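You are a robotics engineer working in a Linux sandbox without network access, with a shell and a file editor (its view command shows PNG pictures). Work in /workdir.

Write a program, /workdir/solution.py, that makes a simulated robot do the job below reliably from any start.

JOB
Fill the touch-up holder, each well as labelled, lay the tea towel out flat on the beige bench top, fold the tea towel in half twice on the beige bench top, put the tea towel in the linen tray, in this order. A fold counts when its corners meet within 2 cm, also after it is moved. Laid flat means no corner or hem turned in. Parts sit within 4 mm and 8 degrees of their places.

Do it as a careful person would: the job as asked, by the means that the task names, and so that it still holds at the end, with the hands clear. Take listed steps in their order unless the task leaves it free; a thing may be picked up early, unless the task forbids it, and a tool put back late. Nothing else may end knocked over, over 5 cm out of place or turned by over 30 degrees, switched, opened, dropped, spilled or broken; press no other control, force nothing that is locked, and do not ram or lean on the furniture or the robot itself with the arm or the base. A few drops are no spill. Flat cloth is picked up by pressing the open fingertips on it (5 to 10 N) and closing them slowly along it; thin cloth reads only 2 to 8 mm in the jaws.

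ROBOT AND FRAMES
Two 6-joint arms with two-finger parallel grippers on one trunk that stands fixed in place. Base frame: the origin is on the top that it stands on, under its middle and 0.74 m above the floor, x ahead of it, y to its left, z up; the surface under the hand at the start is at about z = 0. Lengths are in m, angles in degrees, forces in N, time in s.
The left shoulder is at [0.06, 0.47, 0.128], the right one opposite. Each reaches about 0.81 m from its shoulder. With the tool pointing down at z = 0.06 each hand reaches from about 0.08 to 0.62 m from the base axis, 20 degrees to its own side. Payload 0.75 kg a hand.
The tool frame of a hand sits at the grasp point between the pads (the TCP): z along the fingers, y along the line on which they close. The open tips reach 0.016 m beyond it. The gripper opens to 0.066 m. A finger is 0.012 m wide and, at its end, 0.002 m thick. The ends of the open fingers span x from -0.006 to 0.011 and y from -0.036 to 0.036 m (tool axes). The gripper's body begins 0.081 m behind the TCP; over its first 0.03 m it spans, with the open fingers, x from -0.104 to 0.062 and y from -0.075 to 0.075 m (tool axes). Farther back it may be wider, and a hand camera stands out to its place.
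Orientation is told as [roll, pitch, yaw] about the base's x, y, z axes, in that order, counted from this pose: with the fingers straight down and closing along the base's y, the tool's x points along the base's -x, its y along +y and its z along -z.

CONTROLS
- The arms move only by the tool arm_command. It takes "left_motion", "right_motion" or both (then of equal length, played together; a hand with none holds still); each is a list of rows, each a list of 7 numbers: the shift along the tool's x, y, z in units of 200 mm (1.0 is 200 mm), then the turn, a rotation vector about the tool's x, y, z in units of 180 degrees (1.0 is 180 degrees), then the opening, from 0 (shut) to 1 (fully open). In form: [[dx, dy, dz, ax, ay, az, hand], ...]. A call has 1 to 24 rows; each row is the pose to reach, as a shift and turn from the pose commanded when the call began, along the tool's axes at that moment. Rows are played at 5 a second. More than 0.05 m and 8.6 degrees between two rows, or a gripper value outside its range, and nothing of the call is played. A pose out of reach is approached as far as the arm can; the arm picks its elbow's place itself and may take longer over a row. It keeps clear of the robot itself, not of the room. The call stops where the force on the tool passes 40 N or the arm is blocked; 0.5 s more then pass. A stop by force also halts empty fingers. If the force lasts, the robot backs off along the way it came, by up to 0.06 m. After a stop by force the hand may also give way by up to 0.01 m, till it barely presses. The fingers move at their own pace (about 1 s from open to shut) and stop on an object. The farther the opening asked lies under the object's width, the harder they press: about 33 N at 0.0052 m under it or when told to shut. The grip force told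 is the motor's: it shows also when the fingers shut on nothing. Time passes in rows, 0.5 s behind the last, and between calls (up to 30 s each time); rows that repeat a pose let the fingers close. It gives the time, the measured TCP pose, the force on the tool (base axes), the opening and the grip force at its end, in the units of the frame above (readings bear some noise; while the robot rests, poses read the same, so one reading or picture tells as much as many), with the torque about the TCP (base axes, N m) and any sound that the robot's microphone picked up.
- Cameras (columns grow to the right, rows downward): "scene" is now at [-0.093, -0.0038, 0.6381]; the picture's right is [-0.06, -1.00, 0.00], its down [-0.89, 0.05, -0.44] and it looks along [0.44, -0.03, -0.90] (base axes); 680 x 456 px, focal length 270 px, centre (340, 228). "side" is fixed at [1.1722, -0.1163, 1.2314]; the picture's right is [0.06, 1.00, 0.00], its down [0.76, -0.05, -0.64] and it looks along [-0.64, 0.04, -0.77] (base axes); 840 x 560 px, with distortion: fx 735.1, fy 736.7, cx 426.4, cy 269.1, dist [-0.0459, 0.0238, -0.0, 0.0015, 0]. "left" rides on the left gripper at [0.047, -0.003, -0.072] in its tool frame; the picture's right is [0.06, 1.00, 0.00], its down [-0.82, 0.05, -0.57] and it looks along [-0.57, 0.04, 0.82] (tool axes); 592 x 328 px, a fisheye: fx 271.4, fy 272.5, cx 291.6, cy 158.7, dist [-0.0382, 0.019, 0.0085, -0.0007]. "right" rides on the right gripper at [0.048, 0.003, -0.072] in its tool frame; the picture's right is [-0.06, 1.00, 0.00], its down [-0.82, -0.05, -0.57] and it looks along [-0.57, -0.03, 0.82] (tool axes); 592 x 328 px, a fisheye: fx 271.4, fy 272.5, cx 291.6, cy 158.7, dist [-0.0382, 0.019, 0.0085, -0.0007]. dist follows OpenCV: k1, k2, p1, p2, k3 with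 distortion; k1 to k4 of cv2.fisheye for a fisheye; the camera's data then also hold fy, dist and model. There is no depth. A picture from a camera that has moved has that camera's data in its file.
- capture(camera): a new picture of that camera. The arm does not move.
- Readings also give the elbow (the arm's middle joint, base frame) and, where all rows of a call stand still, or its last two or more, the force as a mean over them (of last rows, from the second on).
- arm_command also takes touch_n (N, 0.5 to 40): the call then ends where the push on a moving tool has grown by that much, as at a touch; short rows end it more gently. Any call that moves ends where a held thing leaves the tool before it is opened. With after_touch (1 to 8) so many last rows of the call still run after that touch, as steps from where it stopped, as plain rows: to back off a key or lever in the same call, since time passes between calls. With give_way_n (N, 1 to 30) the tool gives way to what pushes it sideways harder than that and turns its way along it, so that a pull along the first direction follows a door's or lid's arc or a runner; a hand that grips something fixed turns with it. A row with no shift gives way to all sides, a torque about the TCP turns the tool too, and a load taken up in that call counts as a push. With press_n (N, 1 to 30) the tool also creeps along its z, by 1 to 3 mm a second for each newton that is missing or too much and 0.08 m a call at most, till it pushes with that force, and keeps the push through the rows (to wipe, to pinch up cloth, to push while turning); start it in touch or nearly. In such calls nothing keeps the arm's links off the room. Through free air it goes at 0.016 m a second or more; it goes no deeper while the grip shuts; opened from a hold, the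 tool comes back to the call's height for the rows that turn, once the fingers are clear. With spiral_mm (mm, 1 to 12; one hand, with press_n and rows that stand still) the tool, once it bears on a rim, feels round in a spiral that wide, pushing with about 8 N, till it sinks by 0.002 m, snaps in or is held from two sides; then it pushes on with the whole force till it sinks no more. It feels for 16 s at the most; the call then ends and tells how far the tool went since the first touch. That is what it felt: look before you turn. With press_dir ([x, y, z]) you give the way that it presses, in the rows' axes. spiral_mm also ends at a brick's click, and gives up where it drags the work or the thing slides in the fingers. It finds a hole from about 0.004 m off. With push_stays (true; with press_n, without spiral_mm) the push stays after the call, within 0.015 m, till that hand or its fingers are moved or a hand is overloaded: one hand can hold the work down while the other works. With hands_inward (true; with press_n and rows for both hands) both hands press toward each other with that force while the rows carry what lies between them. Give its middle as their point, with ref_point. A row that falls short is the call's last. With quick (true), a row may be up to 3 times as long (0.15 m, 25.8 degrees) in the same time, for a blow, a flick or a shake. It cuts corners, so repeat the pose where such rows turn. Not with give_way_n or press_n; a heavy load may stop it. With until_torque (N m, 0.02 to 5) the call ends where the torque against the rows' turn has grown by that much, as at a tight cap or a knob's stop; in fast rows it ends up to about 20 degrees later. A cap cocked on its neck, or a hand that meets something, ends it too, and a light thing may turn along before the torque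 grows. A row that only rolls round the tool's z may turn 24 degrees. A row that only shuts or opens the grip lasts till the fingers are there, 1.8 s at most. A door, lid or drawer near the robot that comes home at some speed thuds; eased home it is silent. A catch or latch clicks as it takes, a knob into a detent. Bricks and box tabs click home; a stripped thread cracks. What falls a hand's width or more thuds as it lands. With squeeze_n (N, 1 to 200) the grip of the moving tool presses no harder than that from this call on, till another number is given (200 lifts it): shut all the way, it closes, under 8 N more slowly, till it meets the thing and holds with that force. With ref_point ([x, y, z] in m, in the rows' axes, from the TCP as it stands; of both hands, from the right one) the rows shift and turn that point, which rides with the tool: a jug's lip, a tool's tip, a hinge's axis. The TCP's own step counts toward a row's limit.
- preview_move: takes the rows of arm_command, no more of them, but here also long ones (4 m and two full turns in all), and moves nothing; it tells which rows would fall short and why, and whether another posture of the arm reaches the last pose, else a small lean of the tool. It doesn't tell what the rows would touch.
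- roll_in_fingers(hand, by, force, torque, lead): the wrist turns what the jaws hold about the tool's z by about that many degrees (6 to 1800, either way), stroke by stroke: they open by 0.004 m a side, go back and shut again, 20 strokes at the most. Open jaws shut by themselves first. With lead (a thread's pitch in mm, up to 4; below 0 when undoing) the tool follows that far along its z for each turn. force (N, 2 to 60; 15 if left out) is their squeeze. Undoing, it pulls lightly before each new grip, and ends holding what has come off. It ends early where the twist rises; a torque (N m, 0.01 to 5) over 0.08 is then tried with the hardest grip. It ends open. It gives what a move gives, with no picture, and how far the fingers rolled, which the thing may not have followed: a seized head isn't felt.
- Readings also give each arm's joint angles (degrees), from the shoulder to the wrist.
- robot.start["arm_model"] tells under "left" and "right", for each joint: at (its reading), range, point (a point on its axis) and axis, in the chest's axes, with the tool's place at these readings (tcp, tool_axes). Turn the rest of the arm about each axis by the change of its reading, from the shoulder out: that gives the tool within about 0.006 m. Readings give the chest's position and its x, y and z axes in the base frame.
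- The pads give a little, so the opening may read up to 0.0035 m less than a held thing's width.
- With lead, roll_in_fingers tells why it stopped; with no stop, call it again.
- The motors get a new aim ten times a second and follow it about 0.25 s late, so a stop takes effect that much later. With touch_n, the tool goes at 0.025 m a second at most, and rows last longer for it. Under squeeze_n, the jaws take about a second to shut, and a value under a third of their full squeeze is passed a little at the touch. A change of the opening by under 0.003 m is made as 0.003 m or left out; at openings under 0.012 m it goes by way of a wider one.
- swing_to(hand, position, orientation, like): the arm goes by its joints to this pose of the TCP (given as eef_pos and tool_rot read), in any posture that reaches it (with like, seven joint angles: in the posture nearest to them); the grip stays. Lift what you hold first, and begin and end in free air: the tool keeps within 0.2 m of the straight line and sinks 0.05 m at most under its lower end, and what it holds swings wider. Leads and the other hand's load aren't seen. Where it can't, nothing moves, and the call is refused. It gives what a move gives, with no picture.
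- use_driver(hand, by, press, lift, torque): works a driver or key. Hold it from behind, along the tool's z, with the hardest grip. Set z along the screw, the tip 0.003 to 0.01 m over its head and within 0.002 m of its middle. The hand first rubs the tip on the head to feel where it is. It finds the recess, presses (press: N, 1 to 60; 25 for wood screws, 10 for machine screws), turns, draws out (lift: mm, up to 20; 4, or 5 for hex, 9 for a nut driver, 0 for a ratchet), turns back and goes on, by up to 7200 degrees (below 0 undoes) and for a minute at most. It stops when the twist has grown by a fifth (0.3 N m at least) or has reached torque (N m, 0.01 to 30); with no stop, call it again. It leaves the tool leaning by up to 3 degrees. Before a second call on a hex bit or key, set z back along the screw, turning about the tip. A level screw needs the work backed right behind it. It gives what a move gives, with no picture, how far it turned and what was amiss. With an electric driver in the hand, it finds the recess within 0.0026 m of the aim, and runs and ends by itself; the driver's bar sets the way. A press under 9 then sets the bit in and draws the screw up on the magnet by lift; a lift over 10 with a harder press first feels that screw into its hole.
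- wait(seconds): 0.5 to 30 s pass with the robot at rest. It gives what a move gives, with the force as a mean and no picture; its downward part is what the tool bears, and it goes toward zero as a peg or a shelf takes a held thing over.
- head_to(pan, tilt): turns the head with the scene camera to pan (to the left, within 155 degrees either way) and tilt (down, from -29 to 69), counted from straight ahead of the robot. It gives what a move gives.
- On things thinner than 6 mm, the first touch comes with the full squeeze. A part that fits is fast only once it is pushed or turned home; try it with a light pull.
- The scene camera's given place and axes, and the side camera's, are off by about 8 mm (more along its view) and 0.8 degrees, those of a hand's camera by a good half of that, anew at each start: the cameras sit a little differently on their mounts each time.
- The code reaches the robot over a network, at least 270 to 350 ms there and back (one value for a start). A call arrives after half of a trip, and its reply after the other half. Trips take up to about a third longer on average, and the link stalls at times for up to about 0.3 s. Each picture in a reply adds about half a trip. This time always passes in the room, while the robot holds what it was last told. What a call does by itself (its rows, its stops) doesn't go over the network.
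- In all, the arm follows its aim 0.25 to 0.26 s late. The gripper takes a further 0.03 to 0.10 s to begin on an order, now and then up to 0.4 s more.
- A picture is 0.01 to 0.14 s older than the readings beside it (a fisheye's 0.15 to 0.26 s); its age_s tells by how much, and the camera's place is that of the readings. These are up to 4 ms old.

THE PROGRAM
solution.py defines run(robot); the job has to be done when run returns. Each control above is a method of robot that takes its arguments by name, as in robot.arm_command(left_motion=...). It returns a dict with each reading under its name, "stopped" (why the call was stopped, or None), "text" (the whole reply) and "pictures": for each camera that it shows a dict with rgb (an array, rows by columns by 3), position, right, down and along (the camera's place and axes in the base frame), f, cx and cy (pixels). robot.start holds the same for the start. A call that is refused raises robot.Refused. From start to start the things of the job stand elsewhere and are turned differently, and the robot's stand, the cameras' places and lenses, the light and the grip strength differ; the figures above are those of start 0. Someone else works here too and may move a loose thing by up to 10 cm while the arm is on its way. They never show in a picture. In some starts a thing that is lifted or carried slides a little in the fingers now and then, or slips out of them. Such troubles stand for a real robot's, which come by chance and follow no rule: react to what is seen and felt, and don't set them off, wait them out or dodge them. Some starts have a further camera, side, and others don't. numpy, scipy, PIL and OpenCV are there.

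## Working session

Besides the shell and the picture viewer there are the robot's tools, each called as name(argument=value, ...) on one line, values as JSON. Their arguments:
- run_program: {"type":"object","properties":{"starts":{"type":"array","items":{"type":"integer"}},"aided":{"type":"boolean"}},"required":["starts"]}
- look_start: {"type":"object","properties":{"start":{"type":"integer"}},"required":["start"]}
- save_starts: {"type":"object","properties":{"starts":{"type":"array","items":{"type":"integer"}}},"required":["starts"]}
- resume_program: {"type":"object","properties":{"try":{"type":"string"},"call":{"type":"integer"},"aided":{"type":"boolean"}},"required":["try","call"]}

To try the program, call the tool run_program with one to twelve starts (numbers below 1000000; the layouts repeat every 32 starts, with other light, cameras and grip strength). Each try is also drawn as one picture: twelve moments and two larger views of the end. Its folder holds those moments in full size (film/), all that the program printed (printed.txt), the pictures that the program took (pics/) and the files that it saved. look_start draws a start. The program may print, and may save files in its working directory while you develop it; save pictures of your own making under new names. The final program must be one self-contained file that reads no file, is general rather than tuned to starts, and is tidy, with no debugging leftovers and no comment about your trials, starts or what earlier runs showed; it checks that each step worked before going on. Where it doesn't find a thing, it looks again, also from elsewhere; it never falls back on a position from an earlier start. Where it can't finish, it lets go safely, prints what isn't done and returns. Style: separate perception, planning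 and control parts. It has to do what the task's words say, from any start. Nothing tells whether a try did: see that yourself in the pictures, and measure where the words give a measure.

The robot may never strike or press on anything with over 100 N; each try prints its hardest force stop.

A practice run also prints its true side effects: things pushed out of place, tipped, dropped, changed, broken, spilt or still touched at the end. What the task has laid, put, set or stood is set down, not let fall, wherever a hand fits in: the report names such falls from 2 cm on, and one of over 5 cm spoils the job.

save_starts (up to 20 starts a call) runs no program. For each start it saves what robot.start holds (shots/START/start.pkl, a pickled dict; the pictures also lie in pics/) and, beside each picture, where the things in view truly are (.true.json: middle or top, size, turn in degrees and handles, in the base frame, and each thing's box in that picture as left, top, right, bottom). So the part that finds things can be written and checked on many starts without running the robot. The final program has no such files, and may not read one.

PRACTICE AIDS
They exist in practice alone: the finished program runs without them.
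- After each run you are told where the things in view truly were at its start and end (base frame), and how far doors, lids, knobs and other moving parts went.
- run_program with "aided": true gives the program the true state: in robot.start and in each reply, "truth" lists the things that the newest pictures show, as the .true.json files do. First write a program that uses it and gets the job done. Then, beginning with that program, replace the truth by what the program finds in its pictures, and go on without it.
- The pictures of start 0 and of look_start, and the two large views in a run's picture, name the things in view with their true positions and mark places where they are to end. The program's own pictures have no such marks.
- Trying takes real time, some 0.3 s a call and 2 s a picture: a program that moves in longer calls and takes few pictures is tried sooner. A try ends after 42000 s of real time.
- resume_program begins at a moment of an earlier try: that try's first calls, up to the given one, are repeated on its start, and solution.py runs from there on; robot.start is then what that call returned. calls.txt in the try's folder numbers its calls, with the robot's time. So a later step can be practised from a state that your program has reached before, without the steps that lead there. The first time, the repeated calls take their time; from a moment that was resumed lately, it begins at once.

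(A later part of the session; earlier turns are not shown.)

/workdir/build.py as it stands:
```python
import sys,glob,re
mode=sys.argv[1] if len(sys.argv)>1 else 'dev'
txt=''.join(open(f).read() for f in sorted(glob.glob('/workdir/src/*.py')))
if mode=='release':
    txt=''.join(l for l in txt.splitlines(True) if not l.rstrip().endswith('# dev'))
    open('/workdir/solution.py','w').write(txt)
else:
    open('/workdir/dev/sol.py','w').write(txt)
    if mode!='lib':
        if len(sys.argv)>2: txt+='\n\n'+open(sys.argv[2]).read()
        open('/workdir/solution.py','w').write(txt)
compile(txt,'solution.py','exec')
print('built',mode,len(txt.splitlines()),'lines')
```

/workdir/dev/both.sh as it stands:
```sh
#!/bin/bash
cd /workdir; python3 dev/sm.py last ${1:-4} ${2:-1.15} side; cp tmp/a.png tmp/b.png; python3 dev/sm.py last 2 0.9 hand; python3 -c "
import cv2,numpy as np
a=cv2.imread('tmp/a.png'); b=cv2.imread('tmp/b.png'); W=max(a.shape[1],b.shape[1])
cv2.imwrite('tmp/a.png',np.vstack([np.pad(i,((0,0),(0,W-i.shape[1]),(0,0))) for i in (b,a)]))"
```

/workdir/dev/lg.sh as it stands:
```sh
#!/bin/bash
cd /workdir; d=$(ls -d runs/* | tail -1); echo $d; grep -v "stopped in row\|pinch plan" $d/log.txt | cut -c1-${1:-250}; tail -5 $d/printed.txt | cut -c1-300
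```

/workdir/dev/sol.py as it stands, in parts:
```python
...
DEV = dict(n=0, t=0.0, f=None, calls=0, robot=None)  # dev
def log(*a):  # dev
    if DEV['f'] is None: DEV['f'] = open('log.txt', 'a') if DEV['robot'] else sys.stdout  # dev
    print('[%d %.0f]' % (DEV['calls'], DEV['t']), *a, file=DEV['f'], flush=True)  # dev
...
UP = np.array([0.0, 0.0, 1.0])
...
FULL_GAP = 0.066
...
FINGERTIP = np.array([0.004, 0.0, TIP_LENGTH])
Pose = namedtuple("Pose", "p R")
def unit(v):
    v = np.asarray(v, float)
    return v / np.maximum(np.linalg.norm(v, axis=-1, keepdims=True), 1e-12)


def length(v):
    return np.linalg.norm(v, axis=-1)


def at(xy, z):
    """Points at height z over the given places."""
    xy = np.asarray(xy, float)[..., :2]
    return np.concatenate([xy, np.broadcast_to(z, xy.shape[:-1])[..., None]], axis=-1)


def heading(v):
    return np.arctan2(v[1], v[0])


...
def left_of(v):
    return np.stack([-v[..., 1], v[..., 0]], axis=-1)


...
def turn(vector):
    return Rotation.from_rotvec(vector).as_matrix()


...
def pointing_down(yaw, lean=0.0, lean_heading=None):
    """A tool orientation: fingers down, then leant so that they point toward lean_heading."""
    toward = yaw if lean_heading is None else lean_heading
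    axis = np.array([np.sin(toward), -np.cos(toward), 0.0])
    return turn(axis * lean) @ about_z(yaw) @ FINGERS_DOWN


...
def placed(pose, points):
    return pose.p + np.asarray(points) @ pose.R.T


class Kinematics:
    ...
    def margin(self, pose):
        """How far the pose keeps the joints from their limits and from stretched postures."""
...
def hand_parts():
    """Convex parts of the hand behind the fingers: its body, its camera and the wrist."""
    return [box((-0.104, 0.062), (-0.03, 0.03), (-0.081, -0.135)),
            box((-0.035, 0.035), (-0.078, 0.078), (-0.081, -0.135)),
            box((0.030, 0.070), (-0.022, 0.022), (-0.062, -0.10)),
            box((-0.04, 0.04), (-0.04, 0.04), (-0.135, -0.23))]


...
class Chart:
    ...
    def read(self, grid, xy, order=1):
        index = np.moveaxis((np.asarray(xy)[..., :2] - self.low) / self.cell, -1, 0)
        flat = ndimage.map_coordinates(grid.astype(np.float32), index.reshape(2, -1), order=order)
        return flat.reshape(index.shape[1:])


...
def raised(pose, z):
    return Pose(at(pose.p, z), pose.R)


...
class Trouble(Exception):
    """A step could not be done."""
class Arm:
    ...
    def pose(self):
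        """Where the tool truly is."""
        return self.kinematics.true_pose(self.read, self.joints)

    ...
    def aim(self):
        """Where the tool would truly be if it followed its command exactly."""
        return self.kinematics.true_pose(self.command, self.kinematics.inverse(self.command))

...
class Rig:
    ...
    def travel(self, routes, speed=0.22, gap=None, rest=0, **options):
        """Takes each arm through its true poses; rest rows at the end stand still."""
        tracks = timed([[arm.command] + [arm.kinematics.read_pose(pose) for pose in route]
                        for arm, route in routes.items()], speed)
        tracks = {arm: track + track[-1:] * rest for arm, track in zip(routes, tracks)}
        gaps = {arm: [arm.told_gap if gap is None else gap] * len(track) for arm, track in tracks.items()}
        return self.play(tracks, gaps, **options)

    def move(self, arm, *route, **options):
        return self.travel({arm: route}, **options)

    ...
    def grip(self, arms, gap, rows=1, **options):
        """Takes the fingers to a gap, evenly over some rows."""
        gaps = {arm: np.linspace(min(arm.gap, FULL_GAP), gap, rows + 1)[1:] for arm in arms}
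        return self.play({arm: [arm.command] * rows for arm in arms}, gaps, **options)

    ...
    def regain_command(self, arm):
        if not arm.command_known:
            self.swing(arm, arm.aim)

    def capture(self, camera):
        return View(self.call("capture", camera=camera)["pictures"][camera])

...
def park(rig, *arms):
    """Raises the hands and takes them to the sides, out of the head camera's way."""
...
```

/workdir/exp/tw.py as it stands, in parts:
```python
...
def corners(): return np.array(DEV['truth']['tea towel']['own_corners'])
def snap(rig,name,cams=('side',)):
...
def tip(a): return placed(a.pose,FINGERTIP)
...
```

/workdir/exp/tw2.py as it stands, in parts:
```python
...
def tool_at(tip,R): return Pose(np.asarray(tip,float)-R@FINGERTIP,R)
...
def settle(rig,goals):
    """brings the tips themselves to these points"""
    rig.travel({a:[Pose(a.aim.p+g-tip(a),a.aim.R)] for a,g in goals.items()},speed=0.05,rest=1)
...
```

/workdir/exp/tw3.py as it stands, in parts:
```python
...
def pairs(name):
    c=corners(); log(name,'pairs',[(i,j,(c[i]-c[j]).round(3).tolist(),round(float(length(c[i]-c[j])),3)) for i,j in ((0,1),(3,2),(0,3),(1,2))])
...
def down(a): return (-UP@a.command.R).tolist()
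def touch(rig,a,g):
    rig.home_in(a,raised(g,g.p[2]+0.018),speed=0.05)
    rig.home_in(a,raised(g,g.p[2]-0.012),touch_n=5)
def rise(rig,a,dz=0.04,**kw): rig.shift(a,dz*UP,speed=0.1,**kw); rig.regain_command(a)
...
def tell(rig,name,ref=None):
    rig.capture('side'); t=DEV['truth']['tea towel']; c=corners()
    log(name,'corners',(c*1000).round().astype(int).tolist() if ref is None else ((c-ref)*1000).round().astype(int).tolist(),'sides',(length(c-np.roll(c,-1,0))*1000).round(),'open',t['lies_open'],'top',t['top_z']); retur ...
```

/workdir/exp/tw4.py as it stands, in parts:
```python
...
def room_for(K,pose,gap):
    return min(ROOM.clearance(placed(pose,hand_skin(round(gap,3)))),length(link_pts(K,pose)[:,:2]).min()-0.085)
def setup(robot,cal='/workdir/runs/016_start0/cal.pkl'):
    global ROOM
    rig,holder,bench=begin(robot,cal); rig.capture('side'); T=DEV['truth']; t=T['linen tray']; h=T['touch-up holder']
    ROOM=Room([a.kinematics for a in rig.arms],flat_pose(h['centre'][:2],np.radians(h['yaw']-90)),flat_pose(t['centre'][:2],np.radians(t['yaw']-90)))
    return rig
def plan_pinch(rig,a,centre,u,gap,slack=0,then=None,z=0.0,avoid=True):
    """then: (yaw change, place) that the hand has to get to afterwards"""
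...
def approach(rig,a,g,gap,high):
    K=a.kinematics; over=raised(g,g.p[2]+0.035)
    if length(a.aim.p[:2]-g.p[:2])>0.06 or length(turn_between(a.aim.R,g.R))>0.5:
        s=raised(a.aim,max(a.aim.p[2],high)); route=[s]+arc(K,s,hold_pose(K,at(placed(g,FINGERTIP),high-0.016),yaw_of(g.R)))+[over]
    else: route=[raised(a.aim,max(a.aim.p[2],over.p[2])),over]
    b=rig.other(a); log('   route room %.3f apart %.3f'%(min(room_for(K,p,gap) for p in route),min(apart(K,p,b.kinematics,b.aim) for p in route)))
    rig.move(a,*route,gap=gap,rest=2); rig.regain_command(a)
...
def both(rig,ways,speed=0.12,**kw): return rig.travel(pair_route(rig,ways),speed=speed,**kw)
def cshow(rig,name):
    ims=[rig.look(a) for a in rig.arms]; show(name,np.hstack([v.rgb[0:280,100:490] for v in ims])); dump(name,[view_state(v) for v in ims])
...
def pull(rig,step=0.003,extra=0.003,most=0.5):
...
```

```bash
cd /workdir && cat > exp/tw5.py <<'EOF'
exec(open('/workdir/exp/tw4.py').read())
def take2(rig,goals,gap,press=7,squeeze=200,step=0.005,lift=0.02,high=0.15):
    """goals: arm -> pose with tips on the bench; both close together"""
    for a,g in goals.items(): approach(rig,a,g,gap,high)
    for a,g in goals.items(): touch(rig,a,g)
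    z0=[tip(a)[2] for a in goals]
    for a,g in goals.items():
        for _ in range(5):
            if not rig.grip([a],0.0,rows=max(1,int(a.gap/step)),press_n=press,press_dir=down(a),squeeze_n=squeeze): break
    log('   take2',[(a.side,a.gap,((tip(a)-placed(g,FINGERTIP))*1000).round()) for a,g in goals.items()],np.round(z0,4))
def in_hand(a,i):
    return ((corners()[i]-tip(a))*1000).round()
def take1(rig,a,g,gap,press=7,squeeze=200,step=0.005,lift=0.015,high=0.15,deeper=0.0):
    for k in range(3):
        approach(rig,a,g,gap,high); touch(rig,a,g); z0=tip(a)[2]
        for _ in range(5):
            if not rig.grip([a],0.0,rows=max(1,int(a.gap/step)),press_n=press,press_dir=down(a),squeeze_n=squeeze): break
        p=tip(a); g1=a.gap; rise(rig,a,lift,rest=2)
        log('   take',a.side,'try',k,'gap',gap,'->',g1,a.gap,'z0 %.1f'%(z0*1000),'at',((p-placed(g,FINGERTIP))*1000).round(),'margin %.2f'%a.kinematics.margin(g))
        if a.gap>0.001: return p
        press+=1.5; g=Pose(g.p+deeper,g.R)
    snap(rig,'missed'); raise Trouble('missed')
def flip_route(a,p0,p1,yaw,l0,l1,T,height=0.85):
    out=[]; span=length((p1-p0)[:2])
    for t in T:
        s=(1-np.cos(np.pi*t))/2; p=p0+(p1-p0)*s+UP*height*span/2*np.sin(np.pi*t)
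        out.append(tool_at(p,pointing_down(yaw,l0+(l1-l0)*min(1,t*1.1))))
    log('   flip',a.side,'margins',np.round([a.kinematics.margin(g) for g in out],2),'room %.3f'%min(room_for(a.kinematics,g,0.0) for g in out),'low %.3f'%placed(out[-1],np.vstack(hand_parts()))[:,2].min()); return out
EOF
cat > exp/e24.py <<'EOF'
exec(open('/workdir/exp/tw5.py').read())
def run(robot):
    rig=setup(robot); L,R=rig.arms; P={}; out,gap,side=0.003,0.040,0.008; l0,l1=np.radians([-28,47]); Y={}
    for a,i,j,k in ((L,2,3,1),(R,1,0,2)):
        rig.capture('side'); c=corners()[:,:2]; u=unit(c[j]-c[i]); v=unit(c[k]-c[i]); Y[a]=heading(-u)
        g=tool_at(at(c[i]+(out+gap/2)*v+side*u,0),pointing_down(Y[a],l0))
        P[a]=take1(rig,a,g,gap,deeper=at(0.003*u+0.003*v,0)); rig.capture('side'); log('   corner in hand',in_hand(a,i))
    cshow(rig,'pinched'); half=pull(rig)/2; rig.capture('side'); c=corners()[:,:2]; routes={}; G={}
    v=unit(c[3]-c[0]); f=-left_of(v); m=(c[0]+c[3])/2; log('half',half)
    for a,s in ((L,1),(R,-1)):
        G[a]=at(m+0.008*f+s*half*v,0.018); routes[a]=flip_route(a,tip(a),G[a],Y[a],l0,l1,np.linspace(0.1,1,10))
    rig.travel({a:r[:5] for a,r in routes.items()},speed=0.1); snap(rig,'mid')
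    rig.travel({a:r[5:] for a,r in routes.items()},speed=0.1,rest=1); settle(rig,G); snap(rig,'down'); pairs('down'); cshow(rig,'down'); log([in_hand(a,i) for a,i in ((L,2),(R,1))])
    rig.grip([L,R],0.02,rows=4); tell(rig,'opened'); pairs('opened'); cshow(rig,'opened')
    rig.travel({a:[Pose(a.aim.p-0.04*at(f,0)+0.01*UP,a.aim.R)] for a in rig.arms},speed=0.05); cshow(rig,'free'); snap(rig,'free'); pairs('free')
    park(rig,L,R); snap(rig,'end')
EOF
python3 build.py dev exp/e24.py; grep -n "def settle" -A6 exp/tw2.py; cat dev/sm.py
```

```text
built dev 1679 lines
166:def settle(rig,goals):
167-    """brings the tips themselves to these points"""
168-    rig.travel({a:[Pose(a.aim.p+g-tip(a),a.aim.R)] for a,g in goals.items()},speed=0.05,rest=1)
169-def set_down(rig,a,p,d,gap=0.055,slide=0.02,press=4,inward=0.0):
170-    """p: where the tips go; d: toward the body of the cloth"""
171-    d=at(d,0)
172-    settle(rig,{a:at(p,0.016)})
import sys,glob,cv2,numpy as np
sys.path.insert(0,'/workdir/dev')
from util import montage
# usage: sm.py run cols scale side|hand [filters]
ims=[]; run=sys.argv[1] if sys.argv[1]!='last' else sorted(glob.glob('/workdir/runs/*'))[-1].split('/')[-1]
for f in sorted(glob.glob(f'/workdir/runs/{run}/v*.jpg')):
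    if len(sys.argv)>5 and not any(k in f.split('/')[-1] for k in sys.argv[5:]): continue
    im=cv2.imread(f); side=im.shape[:2]==(440,550)
    if side!=(sys.argv[4]!='hand'): continue
    if side: im=im[110:380,130:440] if sys.argv[4]=='side' else im[40:420,20:440]
    im=np.clip(im*1.3,0,255).astype(np.uint8); cv2.putText(im,f.split('/')[-1][:-4],(3,16),0,0.5,(0,255,255),1); ims.append(im)
montage(ims,int(sys.argv[2]),bgr=True,scale=float(sys.argv[3]))
```

resume_program(try="runs/031_start0", call=371, aided=true)

```text
start 0: the program ran to its end; ended at 772 s after 49 calls; force stops 0; side effects: none; picture: runs/037_start0/film.png
truly, at the start (base frame, m): cleaner bottle middle [0.035, 0.133, 0.053], turned -175.0 degrees; swab tube middle [0.122, 0.154, 0.043], turned -133.0 degrees; cavity paint pot middle [0.221, 0.215, 0.03], turned 92.0 degrees; primer pot middle [0.304, 0.379, 0.03], turned -76.0 degrees; thinner bottle middle [0.389, 0.181, 0.04], turned 47.0 degrees; polish jar middle [0.181, 0.385, 0.028], turned 116.0 degrees; grease pot middle [0.268, 0.461, 0.028], turned -78.0 degrees; brush tube middle [0.024, 0.278, 0.043], turned 170.0 degrees; sanding paste pot middle [0.326, 0.313, 0.028], turned -26.0 degrees; tea towel middle [0.434, -0.061, 0.021], its own corners [[0.446, -0.108, 0.002], [0.314, -0.132, 0.01], [0.495, 0.01, 0.03], [0.559, -0.116, 0.001]], 22% lying open; beige bench top top [0.26, -0.02, 0.0], turned 90.0 degrees; tray top [0.41, -0.415, 0.004], turned 90.0 degrees; touch-up holder middle [0.475, 0.32, 0.016], turned 90.0 degrees; linen tray middle [0.41, -0.415, 0.015], turned 90.0 degrees
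truly, at the end (base frame, m): cleaner bottle middle [0.403, 0.261, 0.059], turned -161.0 degrees; swab tube middle [0.402, 0.322, 0.049], turned -78.0 degrees; cavity paint pot middle [0.402, 0.383, 0.036], turned 136.0 degrees; primer pot middle [0.464, 0.262, 0.036], turned -83.0 degrees; thinner bottle middle [0.463, 0.321, 0.046], turned 38.0 degrees; polish jar middle [0.465, 0.382, 0.034], turned 139.0 degrees; grease pot middle [0.525, 0.261, 0.034], turned -100.0 degrees; brush tube middle [0.526, 0.321, 0.049], turned -106.0 degrees; sanding paste pot middle [0.526, 0.382, 0.034], turned -5.0 degrees; tea towel middle [0.213, -0.01, 0.004], its own corners [[0.177, -0.227, 0.001], [0.202, -0.208, 0.011], [0.188, 0.196, 0.005], [0.171, 0.205, 0.002]], 43% lying open; beige bench top top [0.26, -0.02, 0.0], turned 90.0 degrees; tray top [0.41, -0.415, 0.004], turned 90.0 degrees; linen tray middle [0.41, -0.415, 0.015], turned 90.0 degrees; touch-up holder middle [0.469, 0.322, 0.016], turned 90.0 degrees; steel parts dish middle [0.12, 0.81, 0.191], turned 90.0 degrees
```

```bash
cd /workdir && dev/lg.sh; dev/both.sh 4 1.1
```

```text
runs/037_start0
[3 0]    route room 0.026 apart 0.211
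[10 702]    take left try 0 gap 0.04 -> 0.0 0.0 z0 5.7 at [-1.  0.  3.] margin 0.28
[10 702]    route room 0.024 apart 0.236
[16 721]    take left try 1 gap 0.04 -> 0.0025 0.0025 z0 3.0 at [ 4. -4.  3.] margin 0.29
[17 721]    corner in hand [16. 11. -5.]
[18 721]    route room 0.069 apart 0.227
[25 741]    take right try 0 gap 0.04 -> 0.0032 0.0029 z0 7.9 at [-1.  1.  7.] margin 0.29
[26 741]    corner in hand [ 12.  -7. -12.]
[31 746]    pull [0.354 0.356 0.358] [1.3 6.  9.1]
[32 746] half 0.1791707527150062
[32 746]    flip left margins [0.49 0.67 0.85 0.96 0.86 0.8  0.77 0.79 0.8  0.68] room 0.034 low 0.023
[32 746]    flip right margins [0.52 0.71 0.86 0.95 0.83 0.75 0.72 0.74 0.73 0.65] room 0.086 low 0.023
[34 750] mid [[0.182, -0.228, 0.001], [0.329, -0.193, 0.103], [0.32, 0.178, 0.09], [0.174, 0.205, 0.002]] open 0.51 top 0.119 sides [0.182 0.371 0.173 0.433] diag [0.438 0.439]
[37 754] down [[0.181, -0.228, 0.001], [0.204, -0.193, 0.026], [0.2, 0.18, 0.015], [0.172, 0.206, 0.002]] open 0.42 top 0.039 sides [0.049 0.373 0.04  0.434] diag [0.409 0.401]
[37 754] down pairs [(0, 1, [-0.023, -0.035, -0.025], 0.049), (3, 2, [-0.028, 0.026, -0.013], 0.04), (0, 3, [0.009, -0.434, -0.001], 0.434), (1, 2, [0.004, -0.373, 0.011], 0.373)]
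[39 754] [array([17., 13., -4.]), array([15., -3.,  8.])]
[41 763] opened corners [[181, -229, 1], [206, -206, 11], [199, 190, 4], [171, 204, 2]] sides [ 35. 396.  31. 433.] open 0.42 top 0.025
[41 763] opened pairs [(0, 1, [-0.025, -0.023, -0.01], 0.035), (3, 2, [-0.028, 0.014, -0.002], 0.031), (0, 3, [0.01, -0.433, -0.001], 0.433), (1, 2, [0.007, -0.396, 0.007], 0.396)]
[47 766] free [[0.177, -0.227, 0.001], [0.202, -0.208, 0.011], [0.156, 0.201, 0.031], [0.171, 0.205, 0.002]] open 0.44 top 0.04 sides [0.033 0.412 0.033 0.432] diag [0.43  0.414]
[47 766] free pairs [(0, 1, [-0.025, -0.019, -0.01], 0.033), (3, 2, [0.015, 0.004, -0.029], 0.033), (0, 3, [0.006, -0.432, -0.001], 0.432), (1, 2, [0.046, -0.409, -0.02], 0.412)]
[49 772] end [[0.177, -0.227, 0.001], [0.202, -0.208, 0.011], [0.188, 0.196, 0.005], [0.171, 0.205, 0.002]] open 0.43 top 0.025 sides [0.033 0.404 0.019 0.432] diag [0.423 0.414]
```

View /workdir/tmp/a.png

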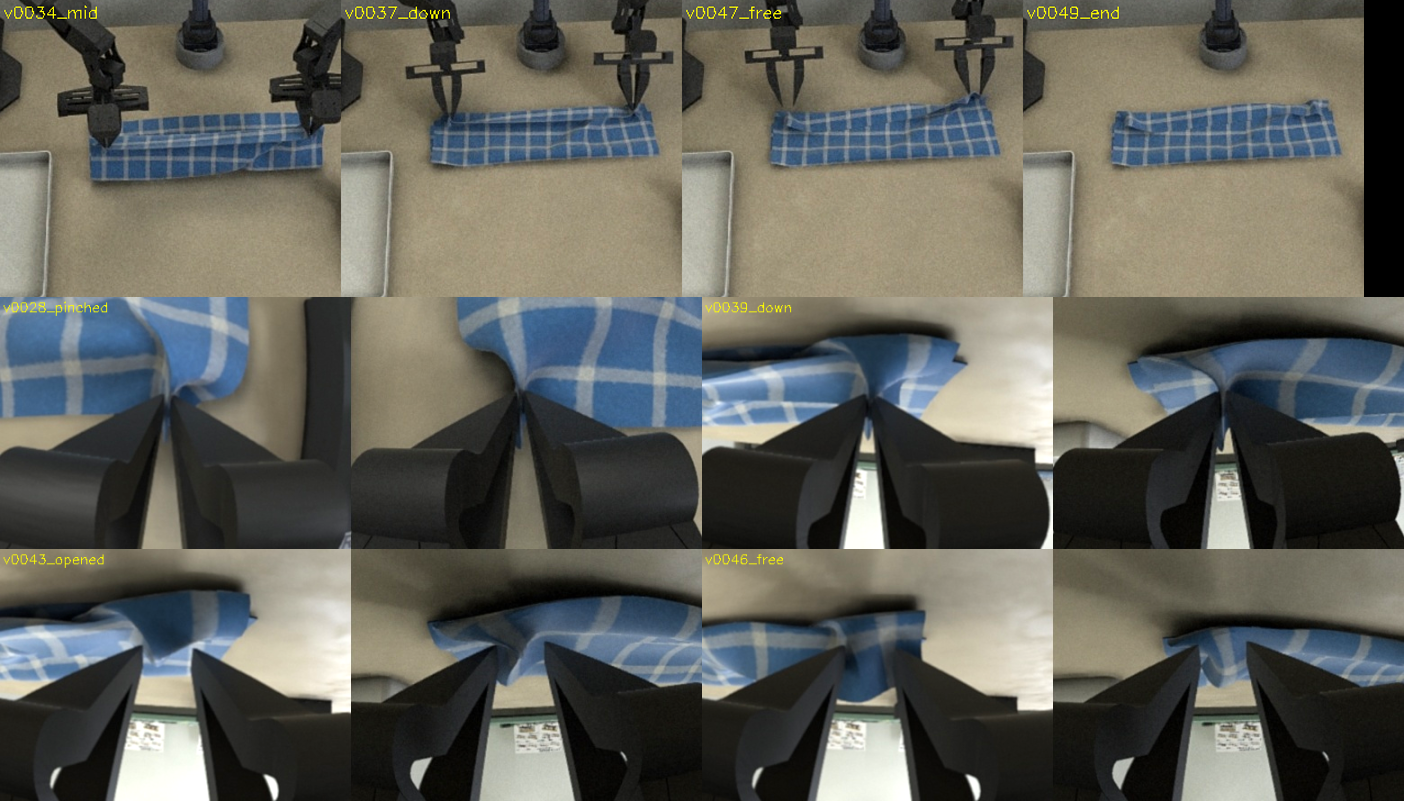

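```bash
cd /workdir && cat >> exp/tw5.py <<'EOF'
def close_together(rig,arms,press=7,squeeze=200,step=0.004):
    for _ in range(5):
        n=max(1,int(max(a.gap for a in arms)/step))
        if not rig.grip(arms,0.0,rows=n,press_n=press,squeeze_n=squeeze): break
def mlift(rig,spots,u,half,shift,name,gap=0.042,press=7,squeeze=200,drag=0.03,lean=None):
    L,R=rig.arms; rig.capture('side'); c0=corners(); G={}
    for a in rig.arms:
        G[a]=plan_pinch(rig,a,spots[a],u,gap); approach(rig,a,G[a],gap,0.15)
    for a in rig.arms: touch(rig,a,G[a])
    log('   touched',[((tip(a)-at(spots[a],0))*1000).round(1) for a in rig.arms]); cshow(rig,name+'touch')
    close_together(rig,rig.arms,press,squeeze); log('   closed',[(a.gap,((tip(a)-at(spots[a],0))*1000).round(1)) for a in rig.arms]); tell(rig,'  after pinch',c0)
    P={a:tip(a) for a in rig.arms}
    rig.travel({a:[Pose(a.aim.p+0.03*UP,a.aim.R)] for a in rig.arms},speed=0.1,rest=2)
    for a in rig.arms: rig.regain_command(a)
    log('   gaps',L.gap,R.gap); cshow(rig,name+'pinched'); tell(rig,'  raised',c0)
    if min(L.gap,R.gap)<0.001: snap(rig,'missed'); return
    U=at(u,0); m=(P[L]+P[R])/2; e=unit(P[L]-P[R])*(length(P[L]-P[R])+0.002)/2
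    W=lambda s,z:(at(m+e+s*U,z),at(m-e+s*U,z))
    both(rig,[W(0,0.06),W(0,half*0.6),W(0,half+0.025)],speed=0.1,rest=3); tell(rig,'  lifted'); d=pull(rig); snap(rig,name+'hang'); pairs(name+'hang')
    e=unit(e)*(d-0.002)/2; s0=shift-half-drag
    both(rig,[W(s0,half+0.02),W(s0+0.05,half-0.03),W(shift-drag-0.02,0.04),W(shift,0.02)],speed=0.08,rest=1); snap(rig,name+'down'); pairs(name+'down'); cshow(rig,name+'down')
    rig.grip([L,R],0.05,rows=5); rig.travel({a:[raised(a.aim,0.10)] for a in rig.arms},speed=0.08); cshow(rig,name+'free'); park(rig,L,R); snap(rig,name); pairs(name)
EOF
cat > exp/e25.py <<'EOF'
exec(open('/workdir/exp/tw5.py').read())
def run(robot):
    rig=setup(robot); L,R=rig.arms
    c=corners()[:,:2]; v=unit(c[3]-c[0]); f=-left_of(v)
    mlift(rig,{L:c[3]+0.1475*f-0.014*v,R:c[0]+0.1475*f+0.014*v},f,0.1475,0.10,'f1')
EOF
python3 build.py dev exp/e25.py
```

```text
built dev 1668 lines
```

resume_program(try="runs/031_start0", call=371, aided=true)

```text
start 0: the program ran to its end; ended at 719 s after 23 calls; force stops 0; side effects: tk towel is still touched; picture: runs/038_start0/film.png
truly, at the start (base frame, m): cleaner bottle middle [0.035, 0.133, 0.053], turned -175.0 degrees; swab tube middle [0.122, 0.154, 0.043], turned -133.0 degrees; cavity paint pot middle [0.221, 0.215, 0.03], turned 92.0 degrees; primer pot middle [0.304, 0.379, 0.03], turned -76.0 degrees; thinner bottle middle [0.389, 0.181, 0.04], turned 47.0 degrees; polish jar middle [0.181, 0.385, 0.028], turned 116.0 degrees; grease pot middle [0.268, 0.461, 0.028], turned -78.0 degrees; brush tube middle [0.024, 0.278, 0.043], turned 170.0 degrees; sanding paste pot middle [0.326, 0.313, 0.028], turned -26.0 degrees; tea towel middle [0.434, -0.061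, 0.021], its own corners [[0.446, -0.108, 0.002], [0.314, -0.132, 0.01], [0.495, 0.01, 0.03], [0.559, -0.116, 0.001]], 22% lying open; beige bench top top [0.26, -0.02, 0.0], turned 90.0 degrees; tray top [0.41, -0.415, 0.004], turned 90.0 degrees; touch-up holder middle [0.475, 0.32, 0.016], turned 90.0 degrees; linen tray middle [0.41, -0.415, 0.015], turned 90.0 degrees
truly, at the end (base frame, m): cleaner bottle middle [0.403, 0.261, 0.059], turned -161.0 degrees; swab tube middle [0.402, 0.322, 0.049], turned -78.0 degrees; cavity paint pot middle [0.402, 0.383, 0.036], turned 136.0 degrees; primer pot middle [0.464, 0.262, 0.036], turned -83.0 degrees; thinner bottle middle [0.463, 0.321, 0.046], turned 38.0 degrees; polish jar middle [0.465, 0.382, 0.034], turned 139.0 degrees; grease pot middle [0.525, 0.261, 0.034], turned -100.0 degrees; brush tube middle [0.526, 0.321, 0.049], turned -106.0 degrees; sanding paste pot middle [0.526, 0.382, 0.034], turned -5.0 degrees; tea towel middle [0.313, -0.027, 0.002], its own corners [[0.185, -0.244, 0.001], [0.429, -0.241, 0.004], [0.458, 0.183, 0.001], [0.171, 0.191, 0.002]], 94% lying open; beige bench top top [0.26, -0.02, 0.0], turned 90.0 degrees; tray top [0.41, -0.415, 0.004], turned 90.0 degrees; touch-up holder middle [0.469, 0.322, 0.016], turned 90.0 degrees; linen tray middle [0.41, -0.415, 0.015], turned 90.0 degrees
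```

```bash
cd /workdir && dev/lg.sh; dev/both.sh 4 1.1
```

```text
runs/038_start0
[3 0]    plan left [0.3065 0.1823] dev/lean/roll [  0.   0. -40.] room 0.033 apart 0.254
[3 0]    route room 0.045 apart 0.211
[5 694]    plan right [ 0.3075 -0.2207] dev/lean/roll [ 0.  0. 45.] room 0.049 apart 0.243
[5 694]    route room 0.068 apart 0.231
[11 704]    touched [array([-0.4, -0.7,  0.5]), array([1.3, 1.4, 2.9])]
[15 712]    closed [(0.0, array([ 3.4, -7.9,  0.3])), (0.0019, array([4.6, 4.9, 2.8]))]
[16 712]   after pinch corners [[26, -6, 0], [-13, -6, 0], [6, -4, 0], [17, -1, 0]] sides [245. 424. 277. 436.] open 0.92 top 0.014
[19 717]    gaps 0.0 0.0019
[22 717]   raised corners [[25, -9, 0], [-15, -13, 0], [11, -10, 0], [12, -5, 0]] sides [244. 425. 287. 435.] open 0.94 top 0.021
[23 717] missed [[0.185, -0.244, 0.001], [0.429, -0.241, 0.004], [0.458, 0.183, 0.001], [0.171, 0.191, 0.002]] open 0.94 top 0.022 sides [0.244 0.425 0.287 0.435] diag [0.507 0.503]
```

View /workdir/tmp/a.png

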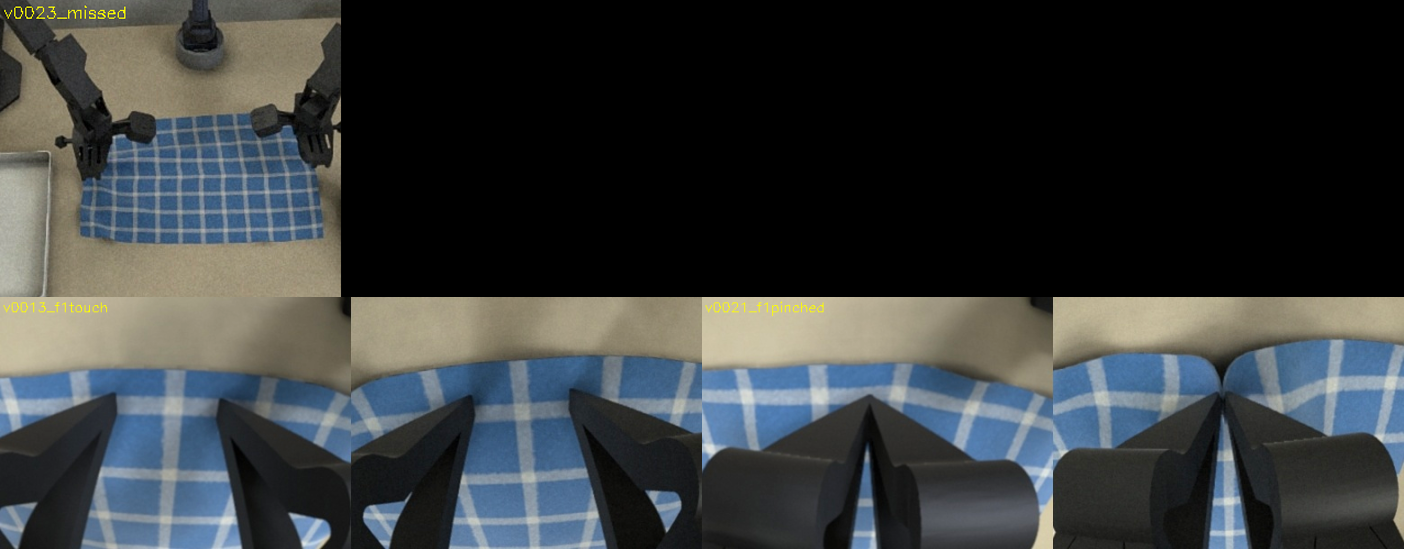

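```bash
cd /workdir && grep -H "take \(left\|right\)\|grab \(left\|right\)\|pinched \(left\|right\)" runs/*/log.txt | sed 's/runs\///; s/_start0\/log.txt//' | cut -c1-170; grep -n "press" runs/038_start0/calls.txt | cut -c1-400
```

```text
020:[9 443]    pinched right tipz [1.3602 1.3515 1.5439] gap 0.0278 0.0021 off [-0. -4.] corner 1 in hand [ 24.  20. -14.]
020:[30 488]    pinched left tipz [-1.3458 -1.1834  0.5969] gap 0.0058 0.0058 off [0. 0.] corner 3 in hand [25.  8. -4.]
021:[8 447]    pinched right tipz [2.6 2.6] gap 0.0022 0.0021 off [-4. -2.] corner 1 in hand [19. -1. -8.]
021:[23 481]    pinched left tipz [ 0.1 -0.1] gap 0.0 0.0 off [-1.  4.] corner 3 in hand [13. 19.  7.]
022:[8 442]    pinched right tipz [2.7 2.6] gap 0.0018 0.0018 off [-6. -4.] corner 1 in hand [18. -1. -9.]
022:[23 475]    pinched left tipz [-1.  -1.1] gap 0.0018 0.0016 off [-0.  3.] corner 3 in hand [ 36. -13.   5.]
023:[8 442]    pinched right tipz [2.7 2.6] gap 0.0018 0.0018 off [-6. -4.] corner 1 in hand [18. -1. -9.]
023:[23 479]    pinched left tipz [-0.9 -1. ] gap 0.0022 0.0022 off [-3.  2.] corner 3 in hand [ 41. -26.   6.]
024:[8 443]    pinched right tipz [2.6 2.5] gap 0.0018 0.0018 off [-3. -0.] corner 1 in hand [ 18.   0. -10.]
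024:[23 480]    pinched left tipz [-0.9 -0.8] gap 0.0032 0.0029 off [-3.  3.] corner 3 in hand [ 35. -15.   7.]
024:[55 532]    pinched right tipz [3.4 3. ] gap 0.0019 0.0018 off [-4. -5.] corner 0 in hand [-29.  -0. -11.]
025:[11 606]    pinched left down at [ 2. -4. -0.] slid 7.0 gap 0.0 0.0 corner 2 u,ridge,z [-21. -13. -15.]
025:[26 628]    pinched right down at [-2. -1.  4.] slid 7.0 gap 0.0 0.0 corner 1 u,ridge,z [-24.  12. -24.]
025:[40 646]    pinched left down at [-0.  2. -0.] slid 12.0 gap 0.0003 0.0 corner 2 u,ridge,z [ -0.   6. -11.]
025:[54 663]    pinched right down at [ 7.  3. 31.] slid 15.0 gap 0.0 0.0 corner 1 u,ridge,z [-20.   4. -40.]
025:[68 692]    pinched left down at [-0. -1. -0.] slid 3.0 gap 0.0022 0.0024 corner 2 u,ridge,z [ 8. 42. 21.]
025:[82 714]    pinched right down at [-0.  2.  3.] slid -3.0 gap 0.0 0.0 corner 1 u,ridge,z [-12.  35. -19.]
025:[96 733]    pinched left down at [ 0. -0. -0.] slid 12.0 gap 0.0022 0.0022 corner 2 u,ridge,z [-3.  1. 29.]
025:[110 754]    pinched right down at [-1. -0.  3.] slid 16.0 gap 0.0027 0.0027 corner 1 u,ridge,z [-4. 16. -3.]
025:[124 772]    pinched left down at [-1.  1. -1.] slid 16.0 gap 0.0019 0.0019 corner 2 u,ridge,z [-1. 10. 20.]
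025:[138 790]    pinched right down at [0. 1. 3.] slid 16.0 gap 0.0025 0.0025 corner 1 u,ridge,z [-2. -0. -3.]
025:[152 807]    pinched left down at [-1.  2. -0.] slid 2.0 gap 0.0 0.0 corner 2 u,ridge,z [-16.  -7.  -9.]
025:[166 825]    pinched right down at [1. 1. 4.] slid 5.0 gap 0.0008 0.0006 corner 1 u,ridge,z [-21.  16. -23.]
026:[10 606]    pinched left down at [ 1. -2. -1.] slid 18.0 gap 0.0019 0.0019 corner 2 u,ridge,z [-1. 10. 19.]
026:[20 621]    pinched right down at [-1.  0.  3.] slid 18.0 gap 0.0025 0.0024 corner 1 u,ridge,z [-2.  2. -2.]
026:[41 660]    pinched left down at [-1. -1. -1.] slid 21.0 gap 0.0025 0.0025 corner 3 u,ridge,z [-0.  1.  6.]
026:[49 675]    pinched right down at [-1.  1.  2.] slid 19.0 gap 0.0 0.0 corner 0 u,ridge,z [-35.   8. -23.]
026:[56 686]    pinched right down at [0. 1. 1.] slid 24.0 gap 0.0021 0.0021 corner 0 u,ridge,z [ 2. -0. 29.]
027:[10 659]    pinched right down at [1. 1. 3.] slid 20.0 gap 0.0034 0.0021 corner 1 u,ridge,z [  5.  -7. -12.]
027:[25 688]    pinched right down at [-0.  0.  4.] slid 17.0 gap 0.0 0.0 corner 1 u,ridge,z [ -6. -12. -21.]
027:[32 700]    pinched right down at [2. 0. 3.] slid 20.0 gap 0.0024 0.0024 corner 1 u,ridge,z [-2. -2. -2.]
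027:[47 728]    pinched right down at [-0. -1.  3.] slid 18.0 gap 0.0025 0.0025 corner 1 u,ridge,z [-2. -4. -2.]
027:[63 759]    pinched left down at [ 2. -2. -0.] slid 18.0 gap 0.0018 0.0016 corner 2 u,ridge,z [-0. -3.  3.]
027:[78 783]    pinched left down at [ 1. -1. -0.] slid 18.0 gap 0.0022 0.0021 corner 2 u,ridge,z [-1. -1.  1.]
027:[96 818]    pinched left down at [ 2. -2. -0.] slid 16.0 gap 0.0025 0.0025 corner 2 u,ridge,z [-1. -3.  3.]
027:[104 830]    pinched right down at [2. 1. 4.] slid 17.0 gap 0.0 0.0 corner 1 u,ridge,z [ -8.  -6. -23.]
027:[111 842]    pinched right down at [1. 2. 4.] slid 21.0 gap 0.0024 0.0022 corner 1 u,ridge,z [  2.  -1. -11.]
028:[10 662]    pinched left down at [ 0. -2. -1.] slid 19.0 gap 0.0032 0.0032 corner 3 u,ridge,z [-0.  1.  3.]
028:[19 678]    pinched right down at [-0.  1.  2.] slid 20.0 gap 0.0 0.0 corner 0 u,ridge,z [-35.   3. -27.]
028:[27 689]    pinched right down at [-0.  0.  1.] slid 24.0 gap 0.0022 0.0022 corner 0 u,ridge,z [ 2. -6. -0.]
028:[50 738]    pinched left down at [-1.  2. -0.] slid 18.0 gap 0.0022 0.0022 corner 2 u,ridge,z [-0.  0.  2.]
028:[58 751]    pinched right down at [-0.  1.  3.] slid 18.0 gap 0.0022 0.0022 corner 1 u,ridge,z [-3.  1. -1.]
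028:[81 810]    pinched left down at [-0. -1.  0.] slid -1.0 gap 0.0003 0.0 corner 3 u,ridge,z [-16.  44. -18.]
028:[89 826]    pinched left down at [ 1. -0. -1.] slid -2.0 gap 0.0019 0.0018 corner 3 u,ridge,z [ 5. 26. 25.]
028:[97 841]    pinched right down at [-2.  0.  2.] slid 1.0 gap 0.0016 0.0 corner 0 u,ridge,z [ 11.  38. -25.]
028:[105 855]    pinched right down at [-1.  0.  2.] slid 0.0 gap 0.0024 0.0024 corner 0 u,ridge,z [-3. 34. 26.]
028:[128 904]    pinched left down at [ 1. -0.  0.] slid 3.0 gap 0.0025 0.0025 corner 2 u,ridge,z [ 5. 39.  2.]
028:[136 918]    pinched right down at [-0. -1.  2.] slid 1.0 gap 0.0 0.0 corner 1 u,ridge,z [-17. -20. -16.]
028:[144 930]    pinched right down at [-1. -0.  2.] slid -0.0 gap 0.0 0.0 corner 1 u,ridge,z [-16. -17. -17.]
028:[152 948]    pinched right down at [-2. -1.  2.] slid -0.0 gap 0.0 0.0 corner 1 u,ridge,z [-16. -14. -14.]
031:[11 615]    grab left try 0 gap 0.05 -> 0.0 0.0 force 4.0 3.7 z0 -0.4 at [ 3. -2. -1.]
031:[17 632]    grab left try 1 gap 0.058 -> 0.0 0.0 force 9.0 9.0 z0 7.3 at [ 4. -5. -1.]
031:[23 646]    grab left try 2 gap 0.066 -> 0.0024 0.0024 force 15.0 15.1 z0 3.6 at [ 4. -3. -1.]
031:[33 664]    grab right try 0 gap 0.05 -> 0.0027 0.0027 force 14.0 14.3 z0 3.2 at [2. 3. 3.]
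031:[56 707]    grab left try 0 gap 0.05 -> 0.0024 0.0024 force 14.3 14.5 z0 -0.4 at [-0. -3. -1.]
031:[64 722]    grab right try 0 gap 0.05 -> 0.0025 0.0025 force 16.1 15.9 z0 1.7 at [-1.  3.  2.]
031:[86 761]    grab left try 0 gap 0.05 -> 0.0022 0.0022 force 13.4 13.2 z0 0.0 at [ 5. -2.  0.]
031:[95 777]    grab right try 0 gap 0.05 -> 0.0027 0.0025 force 13.8 13.0 z0 3.4 at [ 2. -1.  3.]
031:[116 821]    grab left try 0 gap 0.06 -> 0.0029 0.0029 force 13.9 14.2 z0 -0.1 at [ 2. -4. -0.]
031:[122 834]    grab right try 0 gap 0.06 -> 0.0025 0.0025 force 14.0 13.7 z0 2.7 at [2. 3. 3.]
031:[136 866]    grab right try 0 gap 0.066 -> 0.012 0.0114 force 17.4 18.2 z0 2.8 at [2. 5. 3.]
033:[9 703]    take left try 0 gap 0.048 -> 0.0022 0.0022 z0 0.0 at [ 5. -0.  0.]
033:[17 720]    take right try 0 gap 0.048 -> 0.0024 0.0024 z0 5.2 at [2. 3. 4.]
034:[10 704]    take left try 0 gap 0.045 -> 0.0025 0.0024 z0 0.5 at [ 2. -3.  0.]
034:[18 719]    take right try 0 gap 0.045 -> 0.0025 0.0025 z0 3.4 at [3. 2. 3.]
035:[10 704]    take left try 0 gap 0.045 -> 0.0027 0.0024 z0 0.4 at [ 1. -3.  0.]
035:[18 720]    take right try 0 gap 0.045 -> 0.0025 0.0025 z0 3.2 at [3. 3. 3.]
036:[10 705]    take right try 0 gap 0.053 -> 0.0133 0.0095 z0 1.8 at [2. 4. 2.]
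036:[18 720]    take left try 0 gap 0.053 -> 0.0 0.0 z0 0.1 at [ 4. -4. -1.]
036:[24 736]    take left try 1 gap 0.061 -> 0.01 0.0024 z0 -0.1 at [ 4. -5. -1.]
037:[10 702]    take left try 0 gap 0.04 -> 0.0 0.0 z0 5.7 at [-1.  0.  3.] margin 0.28
037:[16 721]    take left try 1 gap 0.04 -> 0.0025 0.0025 z0 3.0 at [ 4. -4.  3.] margin 0.29
037:[25 741]    take right try 0 gap 0.04 -> 0.0032 0.0029 z0 7.9 at [-1.  1.  7.] margin 0.29
```

```bash
cd /workdir && cat > exp/e26.py <<'EOF'
exec(open('/workdir/exp/tw5.py').read())
def tilt_of(R): return np.degrees(np.arcsin(R[2,1]))
def run(robot):
    rig=setup(robot); L,R=rig.arms
    c=corners()[:,:2]; v=unit(c[3]-c[0]); f=-left_of(v)
    for a,spot in ((L,c[3]+0.1475*f-0.03*v),(R,c[0]+0.1475*f+0.03*v)):
        g0=plan_pinch(rig,a,spot,f,FULL_GAP); approach(rig,a,g0,FULL_GAP,0.15)
        for t in (-6,-4,-2,0,2,4,6):
            g=tool_at(at(spot,0),turn(g0.R[:,0]*np.radians(t))@g0.R)
            rig.move(a,raised(g,g.p[2]+0.035),rest=1); rig.regain_command(a); touch(rig,a,g)
            out=['touch z %.1f tilt %.1f Fz %.1f'%(tip(a)[2]*1000,tilt_of(a.pose.R),a.force[2])]
            for press in (7,14):
                t0=DEV['t']; rig.grip([a],FULL_GAP,rows=5,press_n=press,press_dir=down(a),push_stays=True)
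                out.append('| z %.1f tilt %.1f Fz %.1f Tx %.2f dt %.1f'%(tip(a)[2]*1000,tilt_of(a.pose.R),a.force[2],np.array(DEV['reply'][a.side+'_ft_torque'])@a.pose.R[:,0],DEV['t']-t0))
            log(a.side,'asked %.1f'%tilt_of(g.R),*out)
        log(DEV['reply']['text']); rise(rig,a,0.15)
EOF
python3 build.py dev exp/e26.py
```

```text
built dev 1679 lines
```

resume_program(try="runs/031_start0", call=371, aided=true)

```text
start 0: the program ran to its end; ended at 835 s after 92 calls; force stops 0; side effects: none; picture: runs/039_start0/film.png
truly, at the start (base frame, m): cleaner bottle middle [0.035, 0.133, 0.053], turned -175.0 degrees; swab tube middle [0.122, 0.154, 0.043], turned -133.0 degrees; cavity paint pot middle [0.221, 0.215, 0.03], turned 92.0 degrees; primer pot middle [0.304, 0.379, 0.03], turned -76.0 degrees; thinner bottle middle [0.389, 0.181, 0.04], turned 47.0 degrees; polish jar middle [0.181, 0.385, 0.028], turned 116.0 degrees; grease pot middle [0.268, 0.461, 0.028], turned -78.0 degrees; brush tube middle [0.024, 0.278, 0.043], turned 170.0 degrees; sanding paste pot middle [0.326, 0.313, 0.028], turned -26.0 degrees; tea towel middle [0.434, -0.061, 0.021], its own corners [[0.446, -0.108, 0.002], [0.314, -0.132, 0.01], [0.495, 0.01, 0.03], [0.559, -0.116, 0.001]], 22% lying open; beige bench top top [0.26, -0.02, 0.0], turned 90.0 degrees; tray top [0.41, -0.415, 0.004], turned 90.0 degrees; touch-up holder middle [0.475, 0.32, 0.016], turned 90.0 degrees; linen tray middle [0.41, -0.415, 0.015], turned 90.0 degrees
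truly, at the end (base frame, m): cleaner bottle middle [0.403, 0.261, 0.059], turned -161.0 degrees; swab tube middle [0.402, 0.322, 0.049], turned -78.0 degrees; cavity paint pot middle [0.402, 0.383, 0.036], turned 136.0 degrees; primer pot middle [0.464, 0.262, 0.036], turned -83.0 degrees; thinner bottle middle [0.463, 0.321, 0.046], turned 38.0 degrees; polish jar middle [0.465, 0.382, 0.034], turned 139.0 degrees; grease pot middle [0.525, 0.261, 0.034], turned -100.0 degrees; brush tube middle [0.526, 0.321, 0.049], turned -106.0 degrees; sanding paste pot middle [0.526, 0.382, 0.034], turned -5.0 degrees; tea towel middle [0.3, -0.029, 0.001], its own corners [[0.151, -0.242, 0.001], [0.438, -0.239, 0.004], [0.447, 0.183, 0.001], [0.156, 0.19, 0.002]], 99% lying open; beige bench top top [0.26, -0.02, 0.0], turned 90.0 degrees; tray top [0.41, -0.415, 0.004], turned 90.0 degrees; touch-up holder middle [0.469, 0.322, 0.016], turned 90.0 degrees; linen tray middle [0.41, -0.415, 0.015], turned 90.0 degrees
```

```bash
cd /workdir && dev/lg.sh 330 | grep -v "^left_\|^right_\|^chest"
```

```text
runs/039_start0
[2 0]    plan left [0.3066 0.1663] dev/lean/roll [  0.   0. -39.] room 0.048 apart 0.240
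[2 0]    route room 0.059 apart 0.209
[9 702] left asked 6.0 touch z 4.1 tilt 7.2 Fz 3.0 | z 4.5 tilt 7.9 Fz 12.2 Tx 0.45 dt 1.9 | z 4.4 tilt 7.9 Fz 17.8 Tx 0.65 dt 1.8
[15 711] left asked 4.0 touch z 4.5 tilt 5.4 Fz 2.1 | z 3.1 tilt 5.6 Fz 11.4 Tx 0.35 dt 1.8 | z 3.1 tilt 5.7 Fz 20.9 Tx 0.90 dt 1.9
[21 720] left asked 2.0 touch z 3.7 tilt 3.4 Fz 2.3 | z 1.6 tilt 3.8 Fz 14.3 Tx 0.47 dt 1.8 | z 1.6 tilt 3.9 Fz 20.1 Tx 0.83 dt 1.9
[27 730] left asked 0.0 touch z 6.1 tilt 1.5 Fz 2.0 | z 0.4 tilt 1.8 Fz 19.8 Tx 0.78 dt 1.9 | z 0.4 tilt 1.8 Fz 20.3 Tx 0.78 dt 1.9
[33 739] left asked -2.0 touch z 3.5 tilt -0.5 Fz 1.9 | z -0.3 tilt 0.1 Fz 15.8 Tx -0.25 dt 1.9 | z -0.3 tilt 0.1 Fz 17.2 Tx -0.16 dt 2.0
[39 748] left asked -4.0 touch z 3.5 tilt -2.3 Fz 2.0 | z 0.7 tilt -1.8 Fz 14.2 Tx -0.40 dt 1.9 | z 0.6 tilt -1.8 Fz 16.5 Tx -0.40 dt 2.0
[45 758] left asked -6.0 touch z 4.8 tilt -4.2 Fz 1.2 | z 2.0 tilt -3.7 Fz 15.0 Tx -0.42 dt 1.9 | z 2.0 tilt -3.8 Fz 15.9 Tx -0.46 dt 1.8
[45 758] t: 757.5
left joints allow a turn about the tool's z of: [120.0, -220.0]
head pan, tilt: [0.0, 61.9]
[47 761]    plan right [ 0.3074 -0.2047] dev/lean/roll [ 0.  0. 43.] room 0.054 apart 0.210
[47 761]    route room 0.083 apart 0.207
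[54 773] right asked 6.0 touch z 6.0 tilt 5.5 Fz 3.2 | z 5.9 tilt 5.4 Fz 11.7 Tx 0.32 dt 1.9 | z 5.5 tilt 5.1 Fz 18.3 Tx 0.40 dt 2.0
[60 782] right asked 4.0 touch z 4.3 tilt 2.3 Fz 3.7 | z 4.1 tilt 2.2 Fz 9.7 Tx 0.17 dt 1.8 | z 3.5 tilt 1.5 Fz 17.4 Tx 0.39 dt 1.8
[66 792] right asked 2.0 touch z 3.0 tilt 0.6 Fz 2.5 | z 2.7 tilt -0.4 Fz 17.2 Tx -0.41 dt 2.0 | z 2.7 tilt -0.4 Fz 17.4 Tx -0.44 dt 1.8
[72 802] right asked 0.0 touch z 3.5 tilt -1.6 Fz 4.1 | z 3.2 tilt -1.7 Fz 18.2 Tx -0.74 dt 1.9 | z 3.2 tilt -1.7 Fz 16.5 Tx -0.67 dt 1.8
[78 812] right asked -2.0 touch z 4.4 tilt -3.2 Fz 4.6 | z 4.3 tilt -3.5 Fz 14.7 Tx -0.53 dt 1.9 | z 4.3 tilt -3.7 Fz 19.6 Tx -0.81 dt 1.9
[84 821] right asked -4.0 touch z 5.9 tilt -5.7 Fz 3.4 | z 5.7 tilt -5.7 Fz 15.6 Tx -0.56 dt 1.9 | z 5.7 tilt -5.8 Fz 15.6 Tx -0.64 dt 1.8
[90 831] right asked -6.0 touch z 6.6 tilt -7.1 Fz 2.1 | z 6.9 tilt -7.7 Fz 15.7 Tx -0.55 dt 2.0 | z 6.9 tilt -7.8 Fz 17.5 Tx -0.66 dt 1.8
[90 831] t: 830.9
right joints allow a turn about the tool's z of: [210.0, -130.0]
head pan, tilt: [0.0, 61.9]
```

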